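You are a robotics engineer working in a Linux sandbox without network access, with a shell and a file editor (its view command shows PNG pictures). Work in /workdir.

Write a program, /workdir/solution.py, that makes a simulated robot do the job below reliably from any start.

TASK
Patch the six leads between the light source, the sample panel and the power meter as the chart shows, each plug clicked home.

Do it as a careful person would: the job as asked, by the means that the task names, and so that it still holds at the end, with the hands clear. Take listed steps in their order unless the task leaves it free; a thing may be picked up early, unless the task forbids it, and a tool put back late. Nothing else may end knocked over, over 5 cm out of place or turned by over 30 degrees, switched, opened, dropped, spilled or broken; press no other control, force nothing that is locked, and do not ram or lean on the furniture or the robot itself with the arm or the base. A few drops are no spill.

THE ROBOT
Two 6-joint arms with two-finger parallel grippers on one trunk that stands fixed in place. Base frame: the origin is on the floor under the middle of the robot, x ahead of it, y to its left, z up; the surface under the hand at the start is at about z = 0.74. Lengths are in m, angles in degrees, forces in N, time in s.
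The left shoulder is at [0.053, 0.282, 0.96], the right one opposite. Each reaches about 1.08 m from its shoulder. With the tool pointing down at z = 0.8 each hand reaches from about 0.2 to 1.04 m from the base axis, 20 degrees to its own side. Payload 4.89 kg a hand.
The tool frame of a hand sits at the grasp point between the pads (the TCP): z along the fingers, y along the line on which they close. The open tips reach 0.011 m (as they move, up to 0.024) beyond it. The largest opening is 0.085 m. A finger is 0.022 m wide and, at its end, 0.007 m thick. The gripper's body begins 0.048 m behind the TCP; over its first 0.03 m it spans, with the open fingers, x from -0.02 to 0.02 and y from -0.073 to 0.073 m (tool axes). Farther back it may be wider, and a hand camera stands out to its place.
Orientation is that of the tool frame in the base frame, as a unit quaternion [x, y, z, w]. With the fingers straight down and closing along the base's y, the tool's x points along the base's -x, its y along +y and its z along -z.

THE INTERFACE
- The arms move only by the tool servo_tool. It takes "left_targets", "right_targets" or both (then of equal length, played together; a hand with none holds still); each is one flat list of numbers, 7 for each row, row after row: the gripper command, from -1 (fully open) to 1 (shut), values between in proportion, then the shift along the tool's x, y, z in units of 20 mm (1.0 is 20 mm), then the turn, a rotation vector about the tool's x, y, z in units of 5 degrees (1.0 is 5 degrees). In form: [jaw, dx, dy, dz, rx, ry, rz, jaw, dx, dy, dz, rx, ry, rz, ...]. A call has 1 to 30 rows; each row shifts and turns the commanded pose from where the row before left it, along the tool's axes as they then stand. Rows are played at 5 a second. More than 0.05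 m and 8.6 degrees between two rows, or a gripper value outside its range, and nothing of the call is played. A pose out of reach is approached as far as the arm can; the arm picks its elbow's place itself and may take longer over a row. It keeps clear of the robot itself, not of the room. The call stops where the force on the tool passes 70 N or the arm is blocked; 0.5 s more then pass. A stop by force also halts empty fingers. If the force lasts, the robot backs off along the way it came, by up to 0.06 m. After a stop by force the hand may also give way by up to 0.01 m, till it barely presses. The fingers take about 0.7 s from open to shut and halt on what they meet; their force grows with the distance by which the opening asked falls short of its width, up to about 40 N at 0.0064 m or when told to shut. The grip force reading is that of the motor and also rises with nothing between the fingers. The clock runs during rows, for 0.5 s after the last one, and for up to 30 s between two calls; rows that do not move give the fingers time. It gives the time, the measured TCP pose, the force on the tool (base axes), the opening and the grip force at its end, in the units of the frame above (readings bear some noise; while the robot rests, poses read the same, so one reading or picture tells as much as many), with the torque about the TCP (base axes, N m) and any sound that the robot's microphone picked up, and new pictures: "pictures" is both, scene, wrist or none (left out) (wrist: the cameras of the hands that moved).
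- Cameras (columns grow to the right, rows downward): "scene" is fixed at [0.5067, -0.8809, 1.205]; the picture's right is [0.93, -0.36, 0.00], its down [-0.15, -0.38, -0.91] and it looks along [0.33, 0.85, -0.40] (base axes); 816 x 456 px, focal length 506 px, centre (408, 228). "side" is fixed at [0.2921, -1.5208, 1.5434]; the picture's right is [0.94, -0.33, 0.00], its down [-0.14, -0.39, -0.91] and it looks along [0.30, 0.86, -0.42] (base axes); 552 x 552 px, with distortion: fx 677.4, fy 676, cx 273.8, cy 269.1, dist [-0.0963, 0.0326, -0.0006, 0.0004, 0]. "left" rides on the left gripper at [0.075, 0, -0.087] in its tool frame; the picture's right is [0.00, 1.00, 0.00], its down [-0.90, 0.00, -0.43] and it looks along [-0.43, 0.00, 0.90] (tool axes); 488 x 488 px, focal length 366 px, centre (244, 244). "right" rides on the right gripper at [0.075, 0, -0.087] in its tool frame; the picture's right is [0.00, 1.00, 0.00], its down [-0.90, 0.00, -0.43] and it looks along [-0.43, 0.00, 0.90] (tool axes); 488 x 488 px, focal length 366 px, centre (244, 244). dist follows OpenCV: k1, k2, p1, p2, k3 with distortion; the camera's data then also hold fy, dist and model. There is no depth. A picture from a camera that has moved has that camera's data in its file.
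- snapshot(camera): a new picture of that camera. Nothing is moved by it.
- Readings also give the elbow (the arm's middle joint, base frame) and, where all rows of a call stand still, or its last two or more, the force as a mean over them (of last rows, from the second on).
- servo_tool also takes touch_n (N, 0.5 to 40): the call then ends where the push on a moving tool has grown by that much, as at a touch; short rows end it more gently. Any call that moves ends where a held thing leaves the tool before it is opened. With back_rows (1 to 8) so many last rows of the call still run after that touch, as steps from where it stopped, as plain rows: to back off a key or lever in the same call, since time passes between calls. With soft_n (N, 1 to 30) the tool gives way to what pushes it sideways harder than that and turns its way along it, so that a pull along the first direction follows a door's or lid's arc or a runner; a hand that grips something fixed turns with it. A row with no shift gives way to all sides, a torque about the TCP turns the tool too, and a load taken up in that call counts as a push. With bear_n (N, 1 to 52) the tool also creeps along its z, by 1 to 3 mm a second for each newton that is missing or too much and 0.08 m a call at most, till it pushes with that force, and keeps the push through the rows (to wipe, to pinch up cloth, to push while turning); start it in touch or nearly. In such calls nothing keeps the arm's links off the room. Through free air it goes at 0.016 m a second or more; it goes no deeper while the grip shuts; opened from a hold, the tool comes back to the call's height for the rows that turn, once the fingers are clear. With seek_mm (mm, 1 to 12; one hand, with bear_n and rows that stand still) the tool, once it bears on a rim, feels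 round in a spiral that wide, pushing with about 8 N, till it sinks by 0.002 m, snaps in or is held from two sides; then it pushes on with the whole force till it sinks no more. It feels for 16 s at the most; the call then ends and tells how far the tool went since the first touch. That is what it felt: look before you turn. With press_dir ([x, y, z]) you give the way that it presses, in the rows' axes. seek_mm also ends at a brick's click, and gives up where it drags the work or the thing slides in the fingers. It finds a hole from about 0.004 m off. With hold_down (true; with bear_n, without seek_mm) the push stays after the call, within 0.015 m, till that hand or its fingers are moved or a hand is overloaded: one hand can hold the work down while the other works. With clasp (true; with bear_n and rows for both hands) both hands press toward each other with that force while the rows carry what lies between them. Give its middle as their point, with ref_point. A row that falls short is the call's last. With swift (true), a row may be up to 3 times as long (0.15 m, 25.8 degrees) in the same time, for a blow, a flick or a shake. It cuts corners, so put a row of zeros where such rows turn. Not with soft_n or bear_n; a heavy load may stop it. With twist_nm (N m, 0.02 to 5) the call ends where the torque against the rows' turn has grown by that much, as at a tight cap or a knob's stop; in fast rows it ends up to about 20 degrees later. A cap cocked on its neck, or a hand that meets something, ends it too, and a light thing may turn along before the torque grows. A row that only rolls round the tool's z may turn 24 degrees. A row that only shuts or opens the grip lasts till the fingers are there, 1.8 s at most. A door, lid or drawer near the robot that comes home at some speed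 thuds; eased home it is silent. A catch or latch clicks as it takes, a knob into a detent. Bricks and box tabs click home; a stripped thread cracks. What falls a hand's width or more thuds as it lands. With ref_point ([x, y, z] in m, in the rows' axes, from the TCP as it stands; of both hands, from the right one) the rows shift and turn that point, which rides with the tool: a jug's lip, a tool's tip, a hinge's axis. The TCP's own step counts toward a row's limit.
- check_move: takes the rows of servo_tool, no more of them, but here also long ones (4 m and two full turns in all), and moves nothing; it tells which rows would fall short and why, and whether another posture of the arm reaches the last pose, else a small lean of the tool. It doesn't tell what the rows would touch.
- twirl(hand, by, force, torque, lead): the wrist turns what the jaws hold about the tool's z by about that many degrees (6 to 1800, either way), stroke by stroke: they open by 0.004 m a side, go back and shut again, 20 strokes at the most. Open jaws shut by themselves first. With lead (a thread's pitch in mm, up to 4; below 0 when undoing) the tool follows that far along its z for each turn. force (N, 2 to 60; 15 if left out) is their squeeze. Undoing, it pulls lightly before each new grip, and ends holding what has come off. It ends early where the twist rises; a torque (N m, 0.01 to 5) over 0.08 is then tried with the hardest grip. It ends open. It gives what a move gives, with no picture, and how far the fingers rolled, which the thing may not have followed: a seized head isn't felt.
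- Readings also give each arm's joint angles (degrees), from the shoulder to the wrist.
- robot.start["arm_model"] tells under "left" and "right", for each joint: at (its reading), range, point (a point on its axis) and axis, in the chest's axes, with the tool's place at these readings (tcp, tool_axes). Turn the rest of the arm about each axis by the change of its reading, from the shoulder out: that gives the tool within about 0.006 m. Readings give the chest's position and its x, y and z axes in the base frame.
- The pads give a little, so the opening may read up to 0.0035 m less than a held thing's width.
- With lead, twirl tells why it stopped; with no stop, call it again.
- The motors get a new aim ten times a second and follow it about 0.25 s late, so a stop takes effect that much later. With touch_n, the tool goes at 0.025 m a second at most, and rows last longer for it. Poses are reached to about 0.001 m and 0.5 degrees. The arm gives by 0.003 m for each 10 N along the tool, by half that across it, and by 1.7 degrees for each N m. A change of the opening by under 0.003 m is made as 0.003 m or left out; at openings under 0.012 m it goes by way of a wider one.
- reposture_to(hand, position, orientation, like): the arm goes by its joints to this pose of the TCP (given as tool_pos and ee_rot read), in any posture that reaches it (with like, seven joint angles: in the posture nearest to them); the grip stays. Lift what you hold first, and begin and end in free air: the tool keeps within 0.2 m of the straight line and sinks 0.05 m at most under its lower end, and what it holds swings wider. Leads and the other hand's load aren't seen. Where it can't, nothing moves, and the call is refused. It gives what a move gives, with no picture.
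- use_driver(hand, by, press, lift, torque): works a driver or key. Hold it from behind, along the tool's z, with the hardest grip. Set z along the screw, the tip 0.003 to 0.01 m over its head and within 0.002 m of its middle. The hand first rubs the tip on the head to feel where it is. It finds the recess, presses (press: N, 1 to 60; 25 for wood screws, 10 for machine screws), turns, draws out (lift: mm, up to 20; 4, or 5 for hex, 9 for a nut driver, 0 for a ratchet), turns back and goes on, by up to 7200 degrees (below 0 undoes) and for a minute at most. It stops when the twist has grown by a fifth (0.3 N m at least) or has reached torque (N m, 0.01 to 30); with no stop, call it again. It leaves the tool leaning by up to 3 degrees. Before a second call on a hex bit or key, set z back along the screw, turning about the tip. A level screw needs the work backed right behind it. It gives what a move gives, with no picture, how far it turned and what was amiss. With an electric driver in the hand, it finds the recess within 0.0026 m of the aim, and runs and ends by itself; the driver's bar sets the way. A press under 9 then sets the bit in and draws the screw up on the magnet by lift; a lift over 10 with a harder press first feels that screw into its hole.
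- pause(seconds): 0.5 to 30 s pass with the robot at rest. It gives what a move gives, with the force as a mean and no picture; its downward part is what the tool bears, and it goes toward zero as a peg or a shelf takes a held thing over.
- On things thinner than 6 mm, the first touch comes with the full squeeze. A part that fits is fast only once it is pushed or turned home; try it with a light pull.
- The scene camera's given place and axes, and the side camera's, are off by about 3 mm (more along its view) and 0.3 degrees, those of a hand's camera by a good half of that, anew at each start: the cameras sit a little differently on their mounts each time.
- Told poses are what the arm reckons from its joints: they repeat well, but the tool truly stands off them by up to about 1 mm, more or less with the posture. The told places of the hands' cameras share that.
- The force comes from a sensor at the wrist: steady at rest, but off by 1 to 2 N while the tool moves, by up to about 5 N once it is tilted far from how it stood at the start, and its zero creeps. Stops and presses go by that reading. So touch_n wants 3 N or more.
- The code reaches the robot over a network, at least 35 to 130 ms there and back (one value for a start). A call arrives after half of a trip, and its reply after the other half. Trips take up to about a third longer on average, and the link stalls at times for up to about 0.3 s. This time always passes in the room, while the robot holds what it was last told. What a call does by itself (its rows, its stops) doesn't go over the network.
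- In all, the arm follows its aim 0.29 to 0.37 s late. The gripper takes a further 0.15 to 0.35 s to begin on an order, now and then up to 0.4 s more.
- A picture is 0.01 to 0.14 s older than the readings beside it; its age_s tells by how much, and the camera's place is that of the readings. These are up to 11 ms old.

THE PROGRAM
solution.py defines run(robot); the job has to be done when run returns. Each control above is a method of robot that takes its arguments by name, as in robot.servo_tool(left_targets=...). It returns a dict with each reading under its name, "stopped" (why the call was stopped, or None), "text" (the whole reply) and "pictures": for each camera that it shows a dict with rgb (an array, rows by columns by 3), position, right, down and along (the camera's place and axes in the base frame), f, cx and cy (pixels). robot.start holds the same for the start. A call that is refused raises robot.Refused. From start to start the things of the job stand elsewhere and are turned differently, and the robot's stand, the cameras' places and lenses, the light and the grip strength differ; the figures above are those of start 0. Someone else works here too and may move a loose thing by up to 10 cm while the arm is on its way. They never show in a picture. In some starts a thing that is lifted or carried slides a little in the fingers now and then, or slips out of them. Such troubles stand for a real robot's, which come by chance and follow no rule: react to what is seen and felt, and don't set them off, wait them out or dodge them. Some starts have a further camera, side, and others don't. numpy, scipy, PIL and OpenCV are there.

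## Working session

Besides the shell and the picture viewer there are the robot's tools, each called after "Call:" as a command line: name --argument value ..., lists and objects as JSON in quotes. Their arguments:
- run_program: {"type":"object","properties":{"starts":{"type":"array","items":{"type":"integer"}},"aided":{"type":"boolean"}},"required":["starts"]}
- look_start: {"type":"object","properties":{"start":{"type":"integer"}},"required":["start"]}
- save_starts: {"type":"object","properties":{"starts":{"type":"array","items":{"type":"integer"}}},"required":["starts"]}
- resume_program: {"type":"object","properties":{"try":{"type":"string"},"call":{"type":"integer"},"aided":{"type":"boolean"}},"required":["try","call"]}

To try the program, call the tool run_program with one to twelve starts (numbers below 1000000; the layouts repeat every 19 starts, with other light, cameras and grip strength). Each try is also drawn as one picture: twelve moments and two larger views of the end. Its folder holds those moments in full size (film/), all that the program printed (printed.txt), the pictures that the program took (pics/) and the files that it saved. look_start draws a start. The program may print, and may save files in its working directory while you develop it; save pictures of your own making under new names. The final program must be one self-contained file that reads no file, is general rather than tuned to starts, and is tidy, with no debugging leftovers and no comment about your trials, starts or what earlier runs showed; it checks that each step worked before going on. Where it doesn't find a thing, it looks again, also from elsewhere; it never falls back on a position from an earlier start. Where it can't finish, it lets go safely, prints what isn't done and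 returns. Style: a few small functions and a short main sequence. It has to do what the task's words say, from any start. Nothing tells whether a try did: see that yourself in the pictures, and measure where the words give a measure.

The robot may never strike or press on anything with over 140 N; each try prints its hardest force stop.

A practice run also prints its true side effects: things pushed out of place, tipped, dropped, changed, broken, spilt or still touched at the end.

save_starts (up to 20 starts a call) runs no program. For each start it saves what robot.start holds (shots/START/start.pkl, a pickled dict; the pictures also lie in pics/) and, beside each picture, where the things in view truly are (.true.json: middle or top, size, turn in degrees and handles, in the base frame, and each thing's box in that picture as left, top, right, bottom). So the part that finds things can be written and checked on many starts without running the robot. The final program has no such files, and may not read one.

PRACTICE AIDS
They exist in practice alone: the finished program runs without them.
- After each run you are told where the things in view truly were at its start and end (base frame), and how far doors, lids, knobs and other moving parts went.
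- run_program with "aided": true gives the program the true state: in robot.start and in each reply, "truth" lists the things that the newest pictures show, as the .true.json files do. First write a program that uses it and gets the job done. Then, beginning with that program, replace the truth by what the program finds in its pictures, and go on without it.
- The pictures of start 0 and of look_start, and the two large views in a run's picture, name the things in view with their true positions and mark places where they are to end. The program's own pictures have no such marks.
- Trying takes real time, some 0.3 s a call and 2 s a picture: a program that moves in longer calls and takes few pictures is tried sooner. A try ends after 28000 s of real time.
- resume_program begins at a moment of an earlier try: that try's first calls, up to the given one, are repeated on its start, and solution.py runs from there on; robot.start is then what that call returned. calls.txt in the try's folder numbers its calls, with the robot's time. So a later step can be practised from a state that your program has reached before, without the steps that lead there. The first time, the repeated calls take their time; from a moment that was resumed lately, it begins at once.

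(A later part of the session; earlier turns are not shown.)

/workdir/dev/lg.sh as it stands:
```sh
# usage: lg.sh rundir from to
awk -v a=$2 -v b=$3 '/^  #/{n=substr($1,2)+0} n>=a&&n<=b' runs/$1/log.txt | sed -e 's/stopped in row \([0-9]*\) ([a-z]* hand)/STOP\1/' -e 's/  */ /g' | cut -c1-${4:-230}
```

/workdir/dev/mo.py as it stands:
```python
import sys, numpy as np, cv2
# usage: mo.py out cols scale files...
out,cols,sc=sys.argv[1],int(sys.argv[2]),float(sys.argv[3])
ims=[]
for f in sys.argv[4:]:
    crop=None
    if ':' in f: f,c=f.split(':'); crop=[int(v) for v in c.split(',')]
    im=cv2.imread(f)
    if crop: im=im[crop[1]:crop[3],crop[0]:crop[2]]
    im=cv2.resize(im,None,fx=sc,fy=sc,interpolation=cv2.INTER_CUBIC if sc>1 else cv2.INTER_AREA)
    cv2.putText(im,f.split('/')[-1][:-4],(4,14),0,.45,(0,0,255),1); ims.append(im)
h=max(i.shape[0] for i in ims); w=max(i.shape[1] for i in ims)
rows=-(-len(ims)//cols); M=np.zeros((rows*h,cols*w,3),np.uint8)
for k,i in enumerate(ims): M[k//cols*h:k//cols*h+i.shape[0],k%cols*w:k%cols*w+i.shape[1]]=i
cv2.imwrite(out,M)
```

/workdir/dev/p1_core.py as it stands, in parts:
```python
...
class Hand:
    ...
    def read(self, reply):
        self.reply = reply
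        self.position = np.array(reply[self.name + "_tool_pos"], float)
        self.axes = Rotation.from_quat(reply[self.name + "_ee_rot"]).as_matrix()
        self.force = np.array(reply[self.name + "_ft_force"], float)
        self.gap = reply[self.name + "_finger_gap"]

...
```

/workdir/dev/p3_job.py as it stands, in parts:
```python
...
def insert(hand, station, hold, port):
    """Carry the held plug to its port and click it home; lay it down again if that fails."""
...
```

```bash
cd /workdir && grep -n "PIC" runs/010_start1/log.txt | awk '{print $2,$4,$7,$8,$9}' | paste -sd';' | cut -c1-1500; ls runs/010_start1/pics | grep png | paste -sd' ' | cut -c1-1500; sh dev/lg.sh 010_start1 96 136 260 | grep -v "^survey"
```

```text
#2 l 0.2601 0.9304] a=[;#3 l 0.1096 0.9288] a=[;#4 l 0.7602 -0.0397 0.9298];#6 r 0.7603 -0.4199 0.9297];#7 r 0.7594 -0.2705 0.9296];#8 r 0.7596 -0.1196 0.9297];#9 r 0.7248 -0.0202 0.9998];#10 r 0.6644 -0.0501 1.1099];#16 l 0.6638 -0.0512 1.1094];#21 l 0.6631 -0.0506 1.1096];#26 l 0.6643 -0.051 1.1094];#31 l 0.6629 -0.0506 1.1103];#32 l 0.1295 0.8357] a=[-93.6;#37 l 0.1674 0.8282] a=[-0.1;#42 l 0.6649 -0.0512 1.1096];#47 l 0.6653 -0.0498 1.1106];#48 l 0.7653 -0.0682 0.8351];#53 l 0.2111 0.8288] a=[0.;#58 l 0.6645 -0.0509 1.1103];#59 l 0.0987 0.8341] a=[-82.;#64 l 0.7898 -0.0723 0.8276];#69 l 0.6655 -0.0495 1.1102];#71 r 0.7167 -0.1876 0.8343];#76 r 0.7167 -0.1829 0.835;#81 r 0.7906 -0.3132 0.8275];#86 r 0.6631 -0.0505 1.1101];#87 r 0.0634 0.8354] a=[-73.9;#92 r 0.7906 -0.1163 0.8277];#98 r 0.6635 -0.0496 1.1088];#99 r 0.7498 -0.2991 0.8353];#104 r 0.0151 0.8293] a=[-0.1;#109 r 0.6647 -0.0505 1.1089];#114 r 0.6653 -0.049 1.11;#119 r 0.6657 -0.05 1.1097];#124 r 0.6657 -0.049 1.1102];#125 r 0.7494 -0.1017 0.8342];#130 r 0.0597 0.8278] a=[;#134 r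 0.0577 0.8285] a=[-0.5;#135 r 0.6647 -0.0515 1.1089];#140 r 0.6642 -0.0499 1.1095];#145 r 0.6644 -0.0504 1.1101];#150 r 0.666 -0.0508 1.1104];#155 r 0.6637 -0.0496 1.1098];#160 r 0.6648 -0.0502 1.1102];#165 r 0.6652 -0.0497 1.1108];#170 r 0.6622 -0.0488 1.1093];#175 r 0.6648 -0.0506 1.1099];#180 r 0.6644 -0.0507 1.1101];#185 r 0.6647 -0.049 1.1107];#190 r 0.6649 -0.0507 1.1096];#195 r 0.6649 -0.0495 1.1107];#200 r 0.6636 -0.0509 1.1096];#
000_left.png 000_right.png 000_scene.png 000_side.png 002_left.png 004_left.png 005_left.png 008_right.png 009_right.png 010_right.png 012_right.png 013_right.png 021_left.png 027_left.png 034_left.png 041_left.png 043_left.png 050_left.png 057_left.png 063_left.png 065_left.png 071_left.png 078_left.png 079_left.png 085_left.png 092_left.png 094_right.png 100_right.png 106_right.png 112_right.png 113_right.png 119_right.png 126_right.png 127_right.png 133_right.png 139_right.png 144_right.png 150_right.png 156_right.png 157_right.png 163_right.png 168_right.png 169_right.png 174_right.png 180_right.png 186_right.png 191_right.png 197_right.png 202_right.png 208_right.png 213_right.png 219_right.png 224_right.png 230_right.png 235_right.png 241_right.png 242_right.png 254_right.png 255_right.png 260_right.png 266_right.png 271_right.png 276_right.png 282_right.png 287_right.png 292_right.png 293_right.png 299_right.png 305_right.png 306_right.png 318_right.png 323_right.png 329_right.png
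 #96 t=232.7 r n=1 p=[ 0.84 -0.1156 0.8099] a=[-0.5 1.3 -0.6] f=[-1.1 -0.4 0.2] g=23.9 
 #97 t=233.8 r n=2 p=[ 0.8472 -0.1159 0.8806] a=[-0.5 2.8 -0.3] f=[-1.1 0.1 0.5] g=23.9 
 #98 t=236.2 r n=8 p=[ 0.6635 -0.0496 1.1088] a=[-0.3 0.2 -0.1] f=[-0.9 0.2 0.7] g=85.1 PIC 
JOB green 1 OUT right
 #99 t=241.2 r n=11 p=[ 0.7498 -0.2991 0.8353] a=[-1.6 10. 0.1] f=[-0.8 -0.1 0.6] g=23.9 PIC 
close (0.7525,-0.3024,-0.8,1.40,0.00)
 #100 t=242.7 r n=2 p=[ 0.7481 -0.3028 0.7833] a=[-1.1 10. 0.1] f=[-0.1 0.3 0.5] g=23.9 
 #101 t=244.4 r n=1 p=[ 0.7483 -0.3027 0.766 ] a=[-0.6 10. -0.4] f=[1. 0.2 1.1] g=23.9 {'touch_n': 4} STOP1: TOUCH 
touch 0.7521661101251853
 #102 t=245.4 r n=1 p=[ 0.7491 -0.3018 0.7686] a=[-0.6 10. 0. ] f=[-0.7 -0.1 -0.5] g=23.9 
 #103 t=246.9 r n=1 p=[ 0.7492 -0.3019 0.7686] a=[-0.6 10. 0. ] f=[-0.9 -0.1 -0.2] g=14.5 
 #104 t=250.9 r n=16 p=[0.7906 0.0151 0.8293] a=[-0.1 10. 0.4] f=[-1.2 -0.3 -0.9] g=14.5 PIC 
hold green [220.2134 281.503 340.3118] [-3.5485 0.2874 -0.6311] [ 2.5899 -3.6229 1.1522]
 #105 t=252.5 r n=4 p=[0.8214 0.016 0.808 ] a=[-0.1 9.4 -0.1] f=[-1.3 -0.2 -0.5] g=14.5 
 #106 t=257.6 r n=5 p=[0.8369 0.0163 0.8103] a=[-0. 4.8 -0.3] f=[-3.9 0.7 2.9] g=14.5 {'bear_n': 26, 'seek_mm': 4} the right tool went since the first touch: [0.0084, 0.0001, 0.0017] | heard: snap | STOP5: it sank and bears again, or is held from two sides; th
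pushed 1 OUT True [10.9516 0.167 0.1469]
 #107 t=259.0 r n=1 p=[0.837 0.0162 0.8095] a=[-0. 4.8 -0.3] f=[-0.9 -0.3 1.6] g=23.9 
 #108 t=260.1 r n=2 p=[0.8368 0.0162 0.8802] a=[-0. 4.9 -0.3] f=[-0.1 0.3 -0.1] g=23.9 
 #109 t=262.6 r n=8 p=[ 0.6647 -0.0505 1.1089] a=[-0. 0.1 -0.2] f=[-0.6 -0.8 0. ] g=85.1 PIC 
JOB orange 1 IN right
drag
 #110 t=266.6 r n=8 p=[ 0.7592 -0.0935 0.7896] a=[ 0.2 20. 0.2] f=[-1. 0.7 0.4] g=6.4 
 #111 t=268.1 r n=1 p=[ 0.7601 -0.0947 0.7778] a=[ 0. 20. 0.2] f=[-1.1 0.5 0.9] g=6.4 {'touch_n': 3} STOP1: TOUCH 
 #112 t=269.8 r n=5 p=[ 0.7297 -0.0947 0.7776] a=[ 0. 20. 0.2] f=[-0.4 -0.1 -1. ] g=6.4 
 #113 t=271.0 r n=2 p=[ 0.7298 -0.0939 0.8567] a=[ 0. 20. 0.2] f=[-1.2 0.5 -0.9] g=6.4 
 #114 t=273.1 r n=7 p=[ 0.6653 -0.049 1.11 ] a=[-0.1 0.1 -0.3] f=[-0.3 -0.7 0.5] g=85.1 PIC 
JOB orange 1 IN right
drag
 #115 t=277.3 r n=8 p=[ 0.7553 -0.0945 0.7891] a=[-0.2 19.7 0. ] f=[-0.9 0.2 0.3] g=5.5 
 #116 t=278.8 r n=1 p=[ 0.7569 -0.0947 0.7778] a=[-0.1 20. 0. ] f=[-0.5 1.6 0.7] g=5.5 {'touch_n': 3} STOP1: TOUCH 
 #117 t=280.6 r n=5 p=[ 0.7264 -0.0949 0.7765] a=[-0.1 20.1 0.1] f=[-0.8 0.1 -0.8] g=5.5 
 #118 t=281.7 r n=2 p=[ 0.7261 -0.094 0.8571] a=[-0.1 20. 0.1] f=[-0.3 0.3 -1.1] g=5.5 
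 #119 t=283.9 r n=7 p=[ 0.6657 -0.05 1.1097] a=[ 0.5 -0.2 -0.2] f=[-0.1 0.3 0.7] g=85.1 PIC 
JOB orange 1 IN right
drag
 #120 t=288.2 r n=8 p=[ 0.7561 -0.0936 0.7898] a=[ 0.1 20.1 -0.1] f=[-1.4 0.5 -1.1] g=6.9 
 #121 t=289.7 r n=1 p=[ 0.7566 -0.0934 0.7777] a=[ 0.1 20.1 -0.1] f=[0.1 0.4 1. ] g=6.9 {'touch_n': 3} STOP1: TOUCH 
 #122 t=291.5 r n=5 p=[ 0.7266 -0.0932 0.7774] a=[-0.3 20. 0.3] f=[-1.2 0.7 -0.8] g=6.9 
 #123 t=292.6 r n=2 p=[ 0.7265 -0.0931 0.8573] a=[-0.3 19.9 0.4] f=[-0.7 -0.2 -0.7] g=6.9 
 #124 t=294.8 r n=7 p=[ 0.6657 -0.049 1.1102] a=[ 0.1 0.1 -0.1] f=[-0.9 0.2 0. ] g=85.1 PIC 
JOB orange 1 IN right
 #125 t=300.9 r n=16 p=[ 0.7494 -0.1017 0.8342] a=[92.5 9.9 0.3] f=[-0.7 -1. 0.7] g=24.4 PIC 
close (0.7502,-0.0924,94.7,1.45,0.00)
 #126 t=302.3 r n=2 p=[ 0.7505 -0.0971 0.7835] a=[94.5 10.2 -0.2] f=[-0.6 -0.9 1.4] g=24.4 
 #127 t=304.1 r n=1 p=[ 0.75 -0.0958 0.766 ] a=[94.9 9.9 0.1] f=[-0.4 -0.6 2. ] g=24.4 {'touch_n': 4} STOP1: TOUCH 
touch 0.7608652542948624
 #128 t=305.0 r n=1 p=[ 0.7511 -0.0971 0.7681] a=[94.9 9.9 0.1] f=[-0.4 -1.1 0.6] g=24.4 
 #129 t=310.8 r n=1 p=[ 0.7511 -0.0972 0.7682] a=[94.4 9.9 0.1] f=[-0.6 -0.5 0.3] g=14.7 
 #130 t=315.2 r n=17 p=[0.7887 0.0597 0.8278] a=[ 0.2 10. -0. ] f=[-0.5 0.4 0.5] g=14.7 PIC 
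hold orange [221.4888 282.3075 339.3812] [-5.2518 -0.4336 0.8185] [ 2.6287 -3.7053 1.4319]
 #131 t=316.8 r n=4 p=[0.8209 0.0594 0.8086] a=[ 0.2 10.4 -0. ] f=[-0.8 0.5 -0.1] g=14.7 
 #132 t=321.4 r n=5 p=[0.84 0.0595 0.8078] a=[-2. 1.8 -0.7] f=[-2.1 -1.4 1.1] g=14.5 {'bear_n': 26, 'seek_mm': 4} the right tool went since the first touch: [0.016, -0.0006, -0.0001] | STOP5: it sank and bears again, or is held from two sides; the commanded po
pushed 1 IN False [11.6622 -1.1831 -4.8367]
 #133 t=323.3 r n=5 p=[0.8415 0.0613 0.8064] a=[-1.2 1. -0.9] f=[-3.6 -1.6 2. ] g=23.9 {'bear_n': 42} stops so far: 1, the hardest at 96 N | STOP5: the force on the tool passed its limit at 96 N (the readings are from after the stop); the commanded pose is now
 #134 t=324.9 r n=4 p=[0.7923 0.0577 0.8285] a=[-0.5 10.1 -0.2] f=[-0.4 0.5 0. ] g=1.6 PIC stops so far: 1, the hardest at 96 N 
no hold [[9, 127], [129, 278], [336, 343], [351, 365], [375, 423]]
 #135 t=327.3 r n=8 p=[ 0.6647 -0.0515 1.1089] a=[0.1 0.2 0.2] f=[-0.4 0.2 0.7] g=84.9 PIC stops so far: 1, the hardest at 96 N 
JOB orange 1 IN right
drag
 #136 t=332.0 r n=9 p=[0.8364 0.0717 0.7977] a=[-0. 19.7 -0.2] f=[-2.7 -0.2 -1.5] g=5.5 stops so far: 2, the hardest at 122 N | STOP9: the force on the tool passed its limit at 122 N (the readings are from after the stop); the commanded pose is now the measure
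```

```bash
cd /workdir && python3 dev/mo.py dev/a.png 3 1 runs/010_start1/pics/{139,157,163,168,169,242}_right.png; cat runs/010_start{0,1,3,4}/log.txt | grep "bear_n" | sed -e 's/  */ /g' -e 's/the right tool went since the first touch//' -e 's/the left tool went since the first touch//' -e 's/stops so far[^|]*//' | cut -d' ' -f2,4,9- | cut -c1-175 | head -40
```

```text
#40 r 0.8104] a=[-0.7 3.6 -0.1] f=[-1.8 0.1 0.4] g=14.5 {'bear_n': 26, 'seek_mm': 4} : [0.0127, 0.0002, 0.0021] | heard: snap | stopped in row 5 (right hand): it sank and bear
#67 l a=[ 0.5 5.7 -0.1] f=[ 0.1 -0.3 -0.3] g=14.5 {'bear_n': 26, 'seek_mm': 4} : [0.0111, -0.0005, 0.0019] | heard: snap | stopped in row 5 (left hand): it sank and bears agai
#79 r a=[-0.2 7. -0.2] f=[-1.3 -0.9 1.2] g=14.5 {'bear_n': 26, 'seek_mm': 4} : [0.0103, 0.0003, 0.0015] | heard: snap | stopped in row 5 (right hand): it sank and bears again,
#100 r 0.8097] a=[-0.2 7.7 -1. ] f=[-2.1 0.4 1.6] g=14.5 {'bear_n': 26, 'seek_mm': 4} : [0.0082, 0.0001, 0.0012] | heard: snap | stopped in row 5 (right hand): it sank and bea
#127 l a=[0. 4.6 0.6] f=[-1. -1.2 -0.1] g=14.5 {'bear_n': 26, 'seek_mm': 4} : [0.0104, 0.0, 0.0018] | stopped in row 5 (left hand): it sank and bears again, or is held from tw
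#128 l a=[0. 4.7 0.8] f=[-23.4 5.1 -0.8] g=14.5 {'bear_n': 42} heard: snap snap
#150 r 0.8102] a=[-0.4 5.2 -0.6] f=[-3.4 -0.6 3. ] g=14.5 {'bear_n': 26, 'seek_mm': 4} : [0.0083, 0.0003, 0.0014] | heard: snap | stopped in row 5 (right hand): it sank and be
#161 r 0.8091] a=[-0.4 7.5 -0.1] f=[-2.5 0.7 0.8] g=14.5 {'bear_n': 26, 'seek_mm': 4} : [0.0081, 0.0002, 0.0017] | heard: snap | stopped in row 5 (right hand): it sank and bea
#172 r 0.8091] a=[-0.2 8.1 -0.6] f=[-2.2 0.6 2.3] g=14.5 {'bear_n': 26, 'seek_mm': 4} : [0.0101, 0.0002, 0.0018] | heard: snap | stopped in row 5 (right hand): it sank and bea
#183 r 0.8097] a=[-0.1 6.9 0.1] f=[-1.3 1. -0.1] g=14.5 {'bear_n': 26, 'seek_mm': 4} : [0.0108, 0.0002, 0.0019] | heard: snap | stopped in row 5 (right hand): it sank and bear
#194 r 0.8104] a=[-0.5 3.4 -0.3] f=[-3.3 0.8 1. ] g=14.5 {'bear_n': 26, 'seek_mm': 4} : [0.0116, 0.0003, 0.0021] | heard: snap | stopped in row 5 (right hand): it sank and bea
#205 r 0.8098] a=[-0.1 5.3 -0.6] f=[-3.1 0. 2.7] g=14.5 {'bear_n': 26, 'seek_mm': 4} : [0.0118, 0.0002, 0.0016] | heard: snap | stopped in row 5 (right hand): it sank and bear
#217 l a=[0. 7.9 0.7] f=[-3.1 0.2 2.8] g=14.5 {'bear_n': 26, 'seek_mm': 4} : [0.008, -0.0001, 0.0014] | heard: snap | stopped in row 5 (left hand): it sank and bears again, or
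#39 l a=[-0.1 4.6 0.2] f=[-2.6 -0.9 1.6] g=14.5 {'bear_n': 26, 'seek_mm': 4} : [0.0139, -0.0005, 0.0024] | heard: snap | stopped in row 5 (left hand): it sank and bears again,
#55 l a=[-0.1 6.8 0. ] f=[-1.7 0.1 1.8] g=14.5 {'bear_n': 26, 'seek_mm': 4} : [0.0104, 0.0002, 0.0019] | heard: snap | stopped in row 5 (left hand): it sank and bears again, o
#66 l 0.8096] a=[0. 8.3 0.6] f=[-3.6 -0.2 1.8] g=14.5 {'bear_n': 26, 'seek_mm': 4} : [0.0095, 0.0, 0.0015] | heard: snap | stopped in row 5 (left hand): it sank and bears agai
#94 r 0.8111] a=[-0.6 3. -0.4] f=[-2.1 0.2 -0.3] g=14.5 {'bear_n': 26, 'seek_mm': 4} : [0.0106, 0.0002, 0.0023] | stopped in row 5 (right hand): it sank and bears again, or is
#95 r 0.8099] a=[-0.5 1.1 -0.6] f=[-32.1 -4. 3.9] g=14.5 {'bear_n': 42} heard: snap snap
#106 r a=[-0. 4.8 -0.3] f=[-3.9 0.7 2.9] g=14.5 {'bear_n': 26, 'seek_mm': 4} : [0.0084, 0.0001, 0.0017] | heard: snap | stopped in row 5 (right hand): it sank and bears again,
#132 r a=[-2. 1.8 -0.7] f=[-2.1 -1.4 1.1] g=14.5 {'bear_n': 26, 'seek_mm': 4} : [0.016, -0.0006, -0.0001] | stopped in row 5 (right hand): it sank and bears again, or is held 
#133 r a=[-1.2 1. -0.9] f=[-3.6 -1.6 2. ] g=23.9 {'bear_n': 42} | stopped in row 5 (right hand): the force on the tool passed its limit at 96 N (the readings are from after th
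#220 r 0.8106] a=[-0. 4.5 -0.1] f=[-3.5 -0.2 2. ] g=14.5 {'bear_n': 26, 'seek_mm': 4} : [0.0135, -0.0003, 0.0027] | heard: snap | | stopped in row 5 (right hand): it sank and 
#256 r 0.8102] a=[-0.2 4.2 -0.1] f=[-3.2 0.2 0.3] g=14.5 {'bear_n': 26, 'seek_mm': 4} : [0.0105, 0.0005, 0.0016] | | stopped in row 5 (right hand): it sank and bears again, or
#257 r 0.809 ] a=[ 0.1 4. -0.3] f=[-40.8 -2.4 4.1] g=14.5 {'bear_n': 42} heard: snap | 
#23 r a=[-0.6 4.1 -0.4] f=[-2.6 2.1 -0.8] g=14.4 {'bear_n': 26, 'seek_mm': 4} : [0.0095, 0.0003, 0.0027] | stopped in row 5 (right hand): it sank and bears again, or is held f
#24 r a=[-0.5 2.3 -1. ] f=[-34.3 -8.6 3.8] g=14.4 {'bear_n': 42} heard: snap snap
#35 r 0.8103] a=[0. 8.5 0.2] f=[-2.5 1.6 -0.3] g=14.4 {'bear_n': 26, 'seek_mm': 4} : [0.0091, 0.0, 0.002] | heard: snap | stopped in row 5 (right hand): it sank and bears agai
#51 r 0.8102] a=[-1.2 4.2 -0.5] f=[-2.3 0.7 -0.3] g=14.4 {'bear_n': 26, 'seek_mm': 4} : [0.0099, 0.0003, 0.0027] | stopped in row 5 (right hand): it sank and bears again, or i
#52 r 0.8092] a=[-1. 2.4 -0.7] f=[-34.6 -4.2 4.6] g=14.4 {'bear_n': 42} heard: snap snap
#88 r 0.8103] a=[-0.8 5.6 -0.3] f=[-1. 0.2 -1.1] g=14.4 {'bear_n': 26, 'seek_mm': 4} : [0.0109, 0.0004, 0.002] | heard: snap | stopped in row 5 (right hand): it sank and bears
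#104 r 0.8102] a=[-0.5 3.1 -0.3] f=[-1.4 1. -1.5] g=14.4 {'bear_n': 26, 'seek_mm': 4} : [0.0093, 0.0003, 0.0022] | stopped in row 5 (right hand): it sank and bears again, or i
#105 r 0.8096] a=[-0.3 1.3 -0.5] f=[-33.6 -4.1 4.7] g=14.4 {'bear_n': 42} heard: snap snap
#131 r 0.8094] a=[-0. 7.6 -0.1] f=[-6.5 2.1 1.8] g=14.4 {'bear_n': 26, 'seek_mm': 4} : [0.014, -0.0003, 0.0009] | heard: snap | stopped in row 5 (right hand): it sank and bear
#142 r 0.8096] a=[-0.4 5.6 0.3] f=[-3.3 1. 0.5] g=14.4 {'bear_n': 26, 'seek_mm': 4} : [0.0116, -0.0005, 0.0023] | heard: snap | stopped in row 5 (right hand): it sank and bear
#163 r 0.8101] a=[-0.7 5.5 -0.5] f=[-2.2 1.9 0. ] g=14.4 {'bear_n': 26, 'seek_mm': 4} : [0.0107, 0.0003, 0.0019] | heard: snap | stopped in row 5 (right hand): it sank and bea
#174 r 0.8099] a=[-0.2 6.8 0.2] f=[-3.3 1. 0. ] g=14.4 {'bear_n': 26, 'seek_mm': 4} : [0.0087, 0.0001, 0.0017] | stopped in row 5 (right hand): it sank and bears again, or is 
#175 r 0.8097] a=[-0.2 5.2 0.1] f=[-34.1 -0.6 3.8] g=14.4 {'bear_n': 42} heard: snap snap
#186 r 0.8108] a=[-0.4 3.3 -0.2] f=[-2.3 1. 1. ] g=14.4 {'bear_n': 26, 'seek_mm': 4} : [0.0112, 0.0, 0.0025] | stopped in row 5 (right hand): it sank and bears again, or is he
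#187 r 0.8094] a=[-0.2 1.5 -0.6] f=[-33.6 -3.6 4.4] g=14.4 {'bear_n': 42} heard: snap snap
#204 l ] a=[0.4 7. 0.6] f=[-1.4 0.5 2.1] g=14.4 {'bear_n': 26, 'seek_mm': 4} : [0.0104, 0.0003, 0.0019] | heard: snap | stopped in row 5 (left hand): it sank and bears again, 
```

View /workdir/dev/a.png

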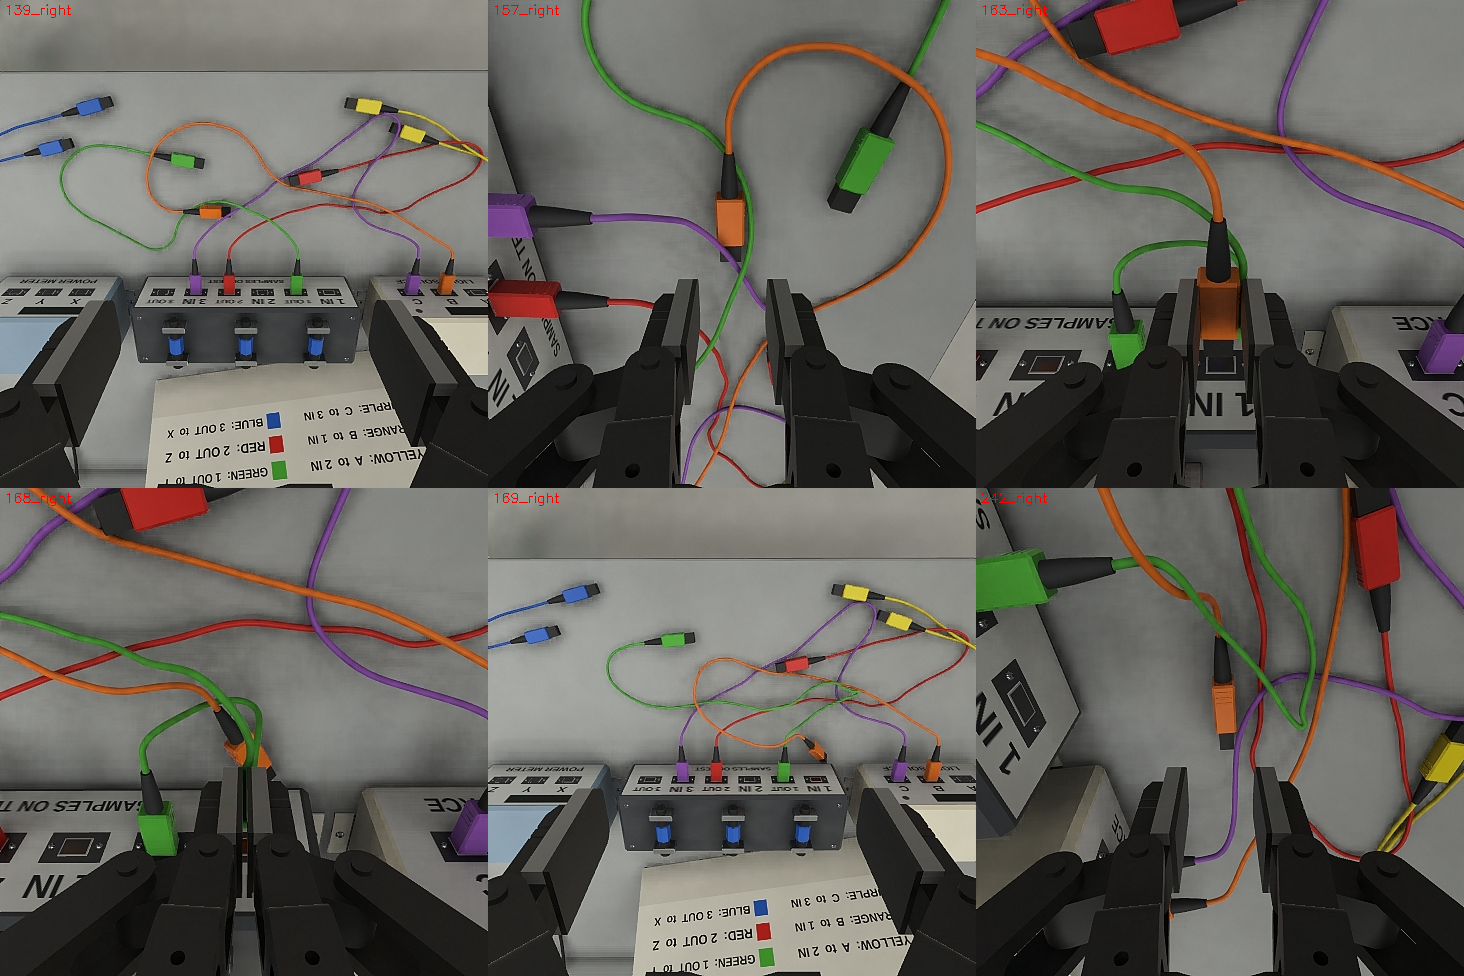

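```bash
cd /workdir && cat > dev/pics.py <<'EOF'
"""pics.py run... -> list of (file, logline, following lines)"""
import re,glob,os
def pics(run):
    L=open(f'/workdir/runs/{run}/log.txt').read().split('\n')
    files=sorted((f for f in glob.glob(f'/workdir/runs/{run}/pics/*.png') if not os.path.basename(f).startswith('000') and 'scene' not in f and 'side' not in f),key=lambda f:int(os.path.basename(f).split('_')[0]))
    idx=[i for i,l in enumerate(L) if l.startswith('  #') and ' PIC' in l]
    assert len(idx)==len(files),(run,len(idx),len(files))
    return [(f,L[i],L[i+1:i+12]) for f,i in zip(files,idx)]
EOF
cat > dev/sheet.py <<'EOF'
import sys,cv2,numpy as np
sys.path.insert(0,'/workdir/dev')
from pics import pics
kind,crop,sc,cols=sys.argv[1],[int(v) for v in sys.argv[2].split(',')],float(sys.argv[3]),int(sys.argv[4])
T=[]
for run in sys.argv[5:]:
    for f,l,nx in pics(run):
        if any(nx[0].startswith(k) for k in kind.split(',')):
            im=cv2.imread(f)[crop[1]:crop[3],crop[0]:crop[2]]
            im=cv2.resize(im,None,fx=sc,fy=sc,interpolation=cv2.INTER_AREA if sc<1 else cv2.INTER_CUBIC)
            cv2.putText(im,run.split('start')[1]+':'+f.split('/')[-1][:-4].split('_')[0]+' '+l.split()[0],(2,11),0,.4,(255,255,255),1); T.append(im)
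h,w=T[0].shape[:2]; M=np.zeros((-(-len(T)//cols)*h,cols*w,3),np.uint8)
for k,i in enumerate(T): M[k//cols*h:k//cols*h+h,k%cols*w:k%cols*w+w]=i
cv2.imwrite('/workdir/dev/a.png',M)
EOF
python3 dev/sheet.py "hold,no hold" 184,180,304,400 1.15 11 010_start{0,1,3,4} && cp dev/a.png dev/b.png && python3 dev/sheet.py close 164,40,324,280 0.9 11 010_start{0,1,3,4}
```

```text
(no output)
```

View /workdir/dev/b.png

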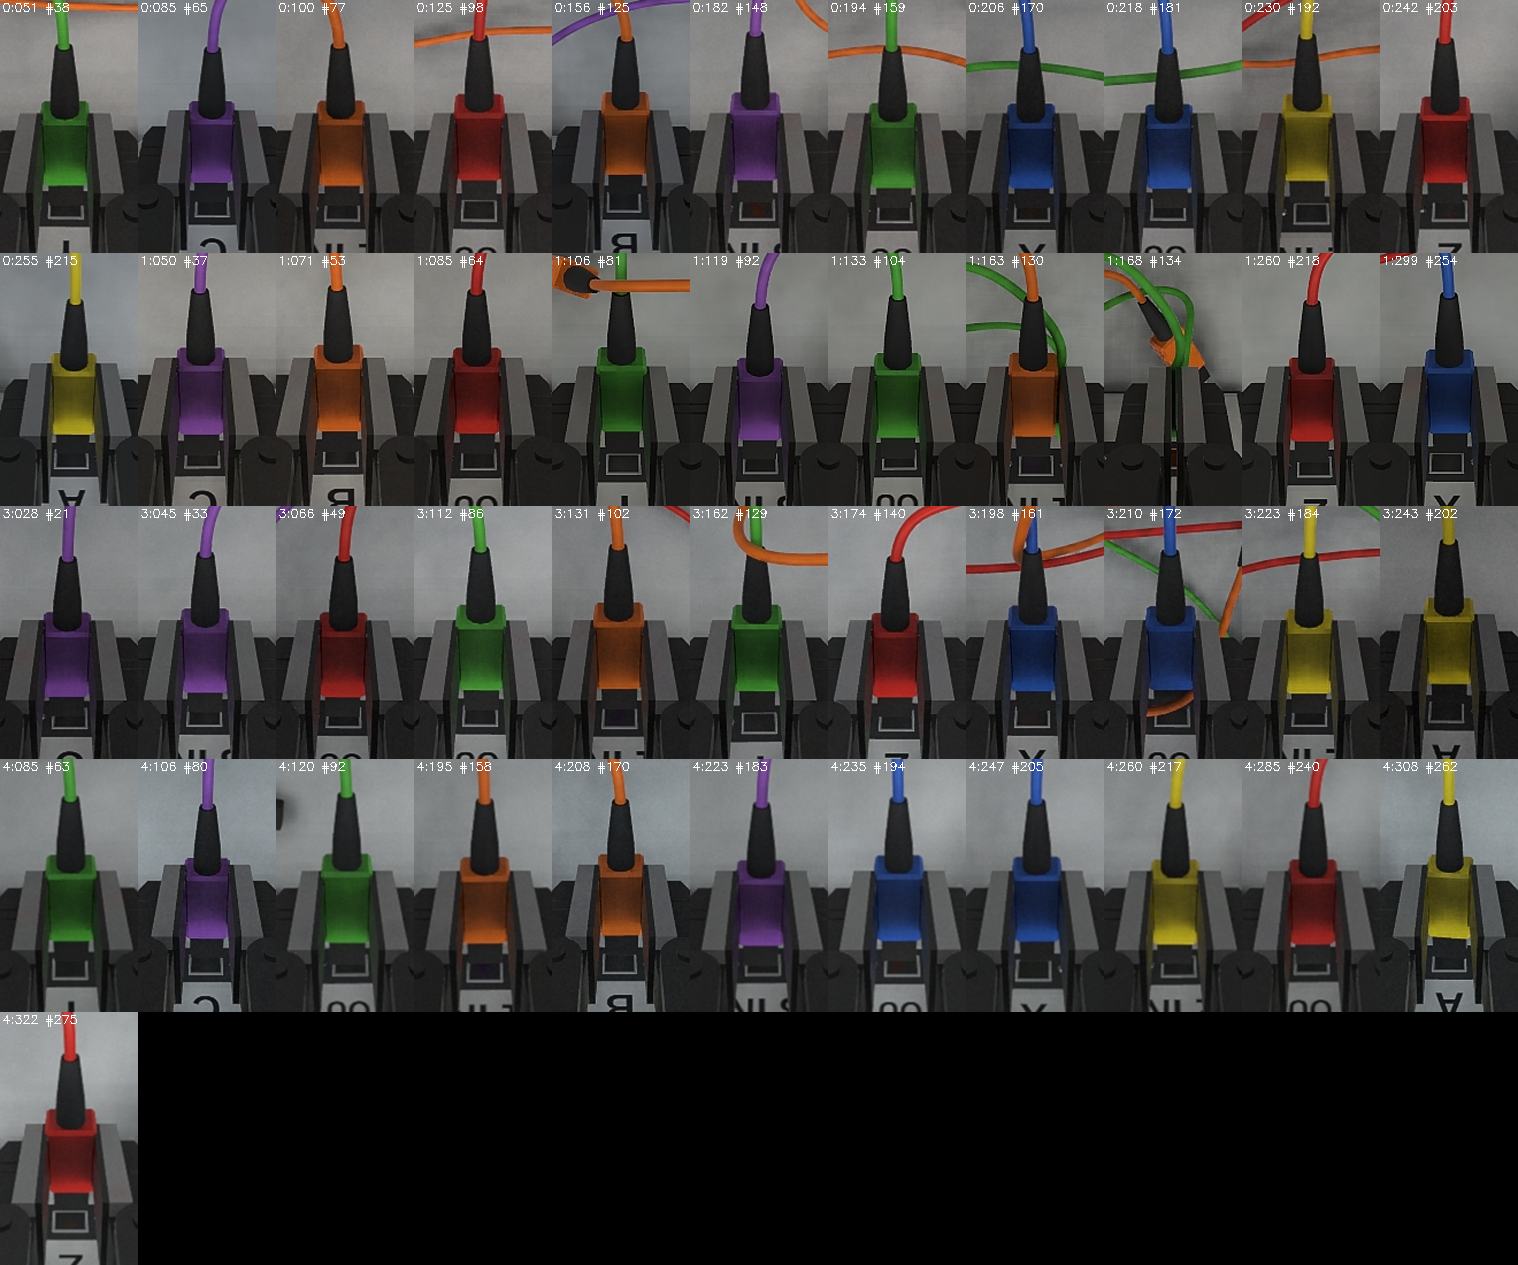

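View /workdir/dev/a.png

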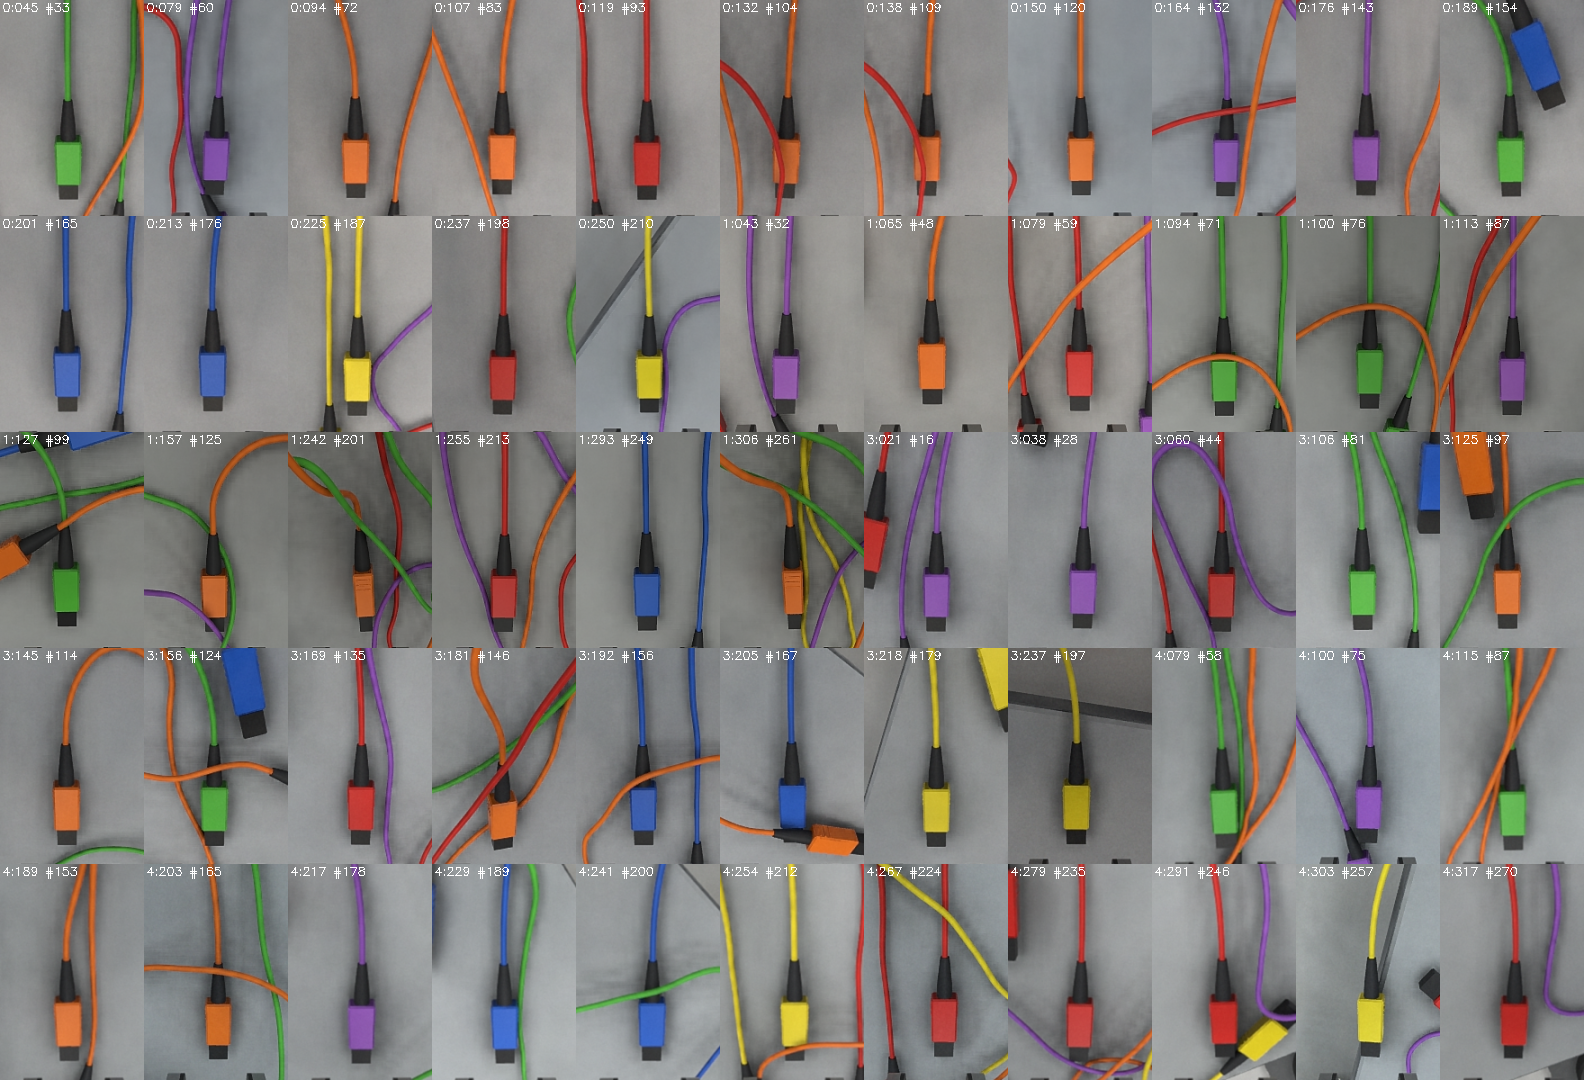

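```bash
cd /workdir && python3 dev/sheet.py survey 0,40,488,320 0.8 4 010_start3; grep "^survey" runs/010_start3/log.txt | tail -11 | grep -o "o([^)]*)" | paste -sd' '; sh dev/lg.sh 010_start3 114 123 160 | grep -v ^survey
```

```text
o(0.783,-0.389,96,1.5,0.00) o(0.777,-0.388,95,1.5,0.00) o(0.656,-0.194,123,1.6,0.00) o(0.750,-0.306,128,1.4,0.00) o(0.750,-0.306,128,1.4,0.00) o(0.654,-0.210,64,1.6,0.00) o(0.670,-0.239,107,1.4,0.00) o(0.756,-0.242,162,1.1,0.00) o(0.756,-0.242,162,1.1,0.00) o(0.743,-0.237,167,1.2,0.00) o(0.745,-0.239,166,1.2,0.00)
 #114 t=285.4 r n=16 p=[ 0.776 -0.393 0.8353] a=[95.6 10.2 0.1] f=[-0.5 0.4 0.6] g=24.0 PIC 
close (0.7783,-0.3845,95.6,1.55,0.00)
 #115 t=286.8 r n=2 p=[ 0.7783 -0.3886 0.7827] a=[95.6 10.2 0.2] f=[-0.6 1.1 0.8] g=24.0 
 #116 t=288.6 r n=1 p=[ 0.7796 -0.3885 0.765 ] a=[95.6 9.5 -0.1] f=[-0.6 1.1 0.3] g=24.0 {'touch_n': 4} STOP1: TOUCH 
touch -0.19098073993406572
 #117 t=289.5 r n=1 p=[ 0.778 -0.388 0.7689] a=[95.6 10. -0.2] f=[-1. 1.1 -0.1] g=24.0 
 #118 t=290.9 r n=1 p=[ 0.7781 -0.388 0.769 ] a=[95.6 10.2 0.2] f=[-0.7 1.1 0.1] g=14.4 
relay
 #119 t=294.4 r n=13 p=[ 0.6554 -0.1939 0.7809] a=[95.6 10.5 -0.3] f=[-0.3 1. 0. ] g=14.4 
 #120 t=296.0 r n=1 p=[ 0.6544 -0.1933 0.7689] a=[95.4 10. -0.1] f=[-0.3 2.1 0.3] g=14.4 {'touch_n': 3} STOP1: TOUCH 
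 #121 t=297.3 r n=1 p=[ 0.6544 -0.1934 0.769 ] a=[95.4 10. -0.1] f=[-0.3 1.7 0.5] g=24.4 
 #122 t=298.5 r n=2 p=[ 0.6541 -0.1936 0.8393] a=[95.4 10. -0.1] f=[-0.4 1. -0.3] g=24.4 
 #123 t=302.0 r n=14 p=[ 0.6633 -0.1501 1.11 ] a=[0. 0.1 0.1] f=[-0.9 0. -0.9] g=84.8 PIC 
JOB green Y right
```

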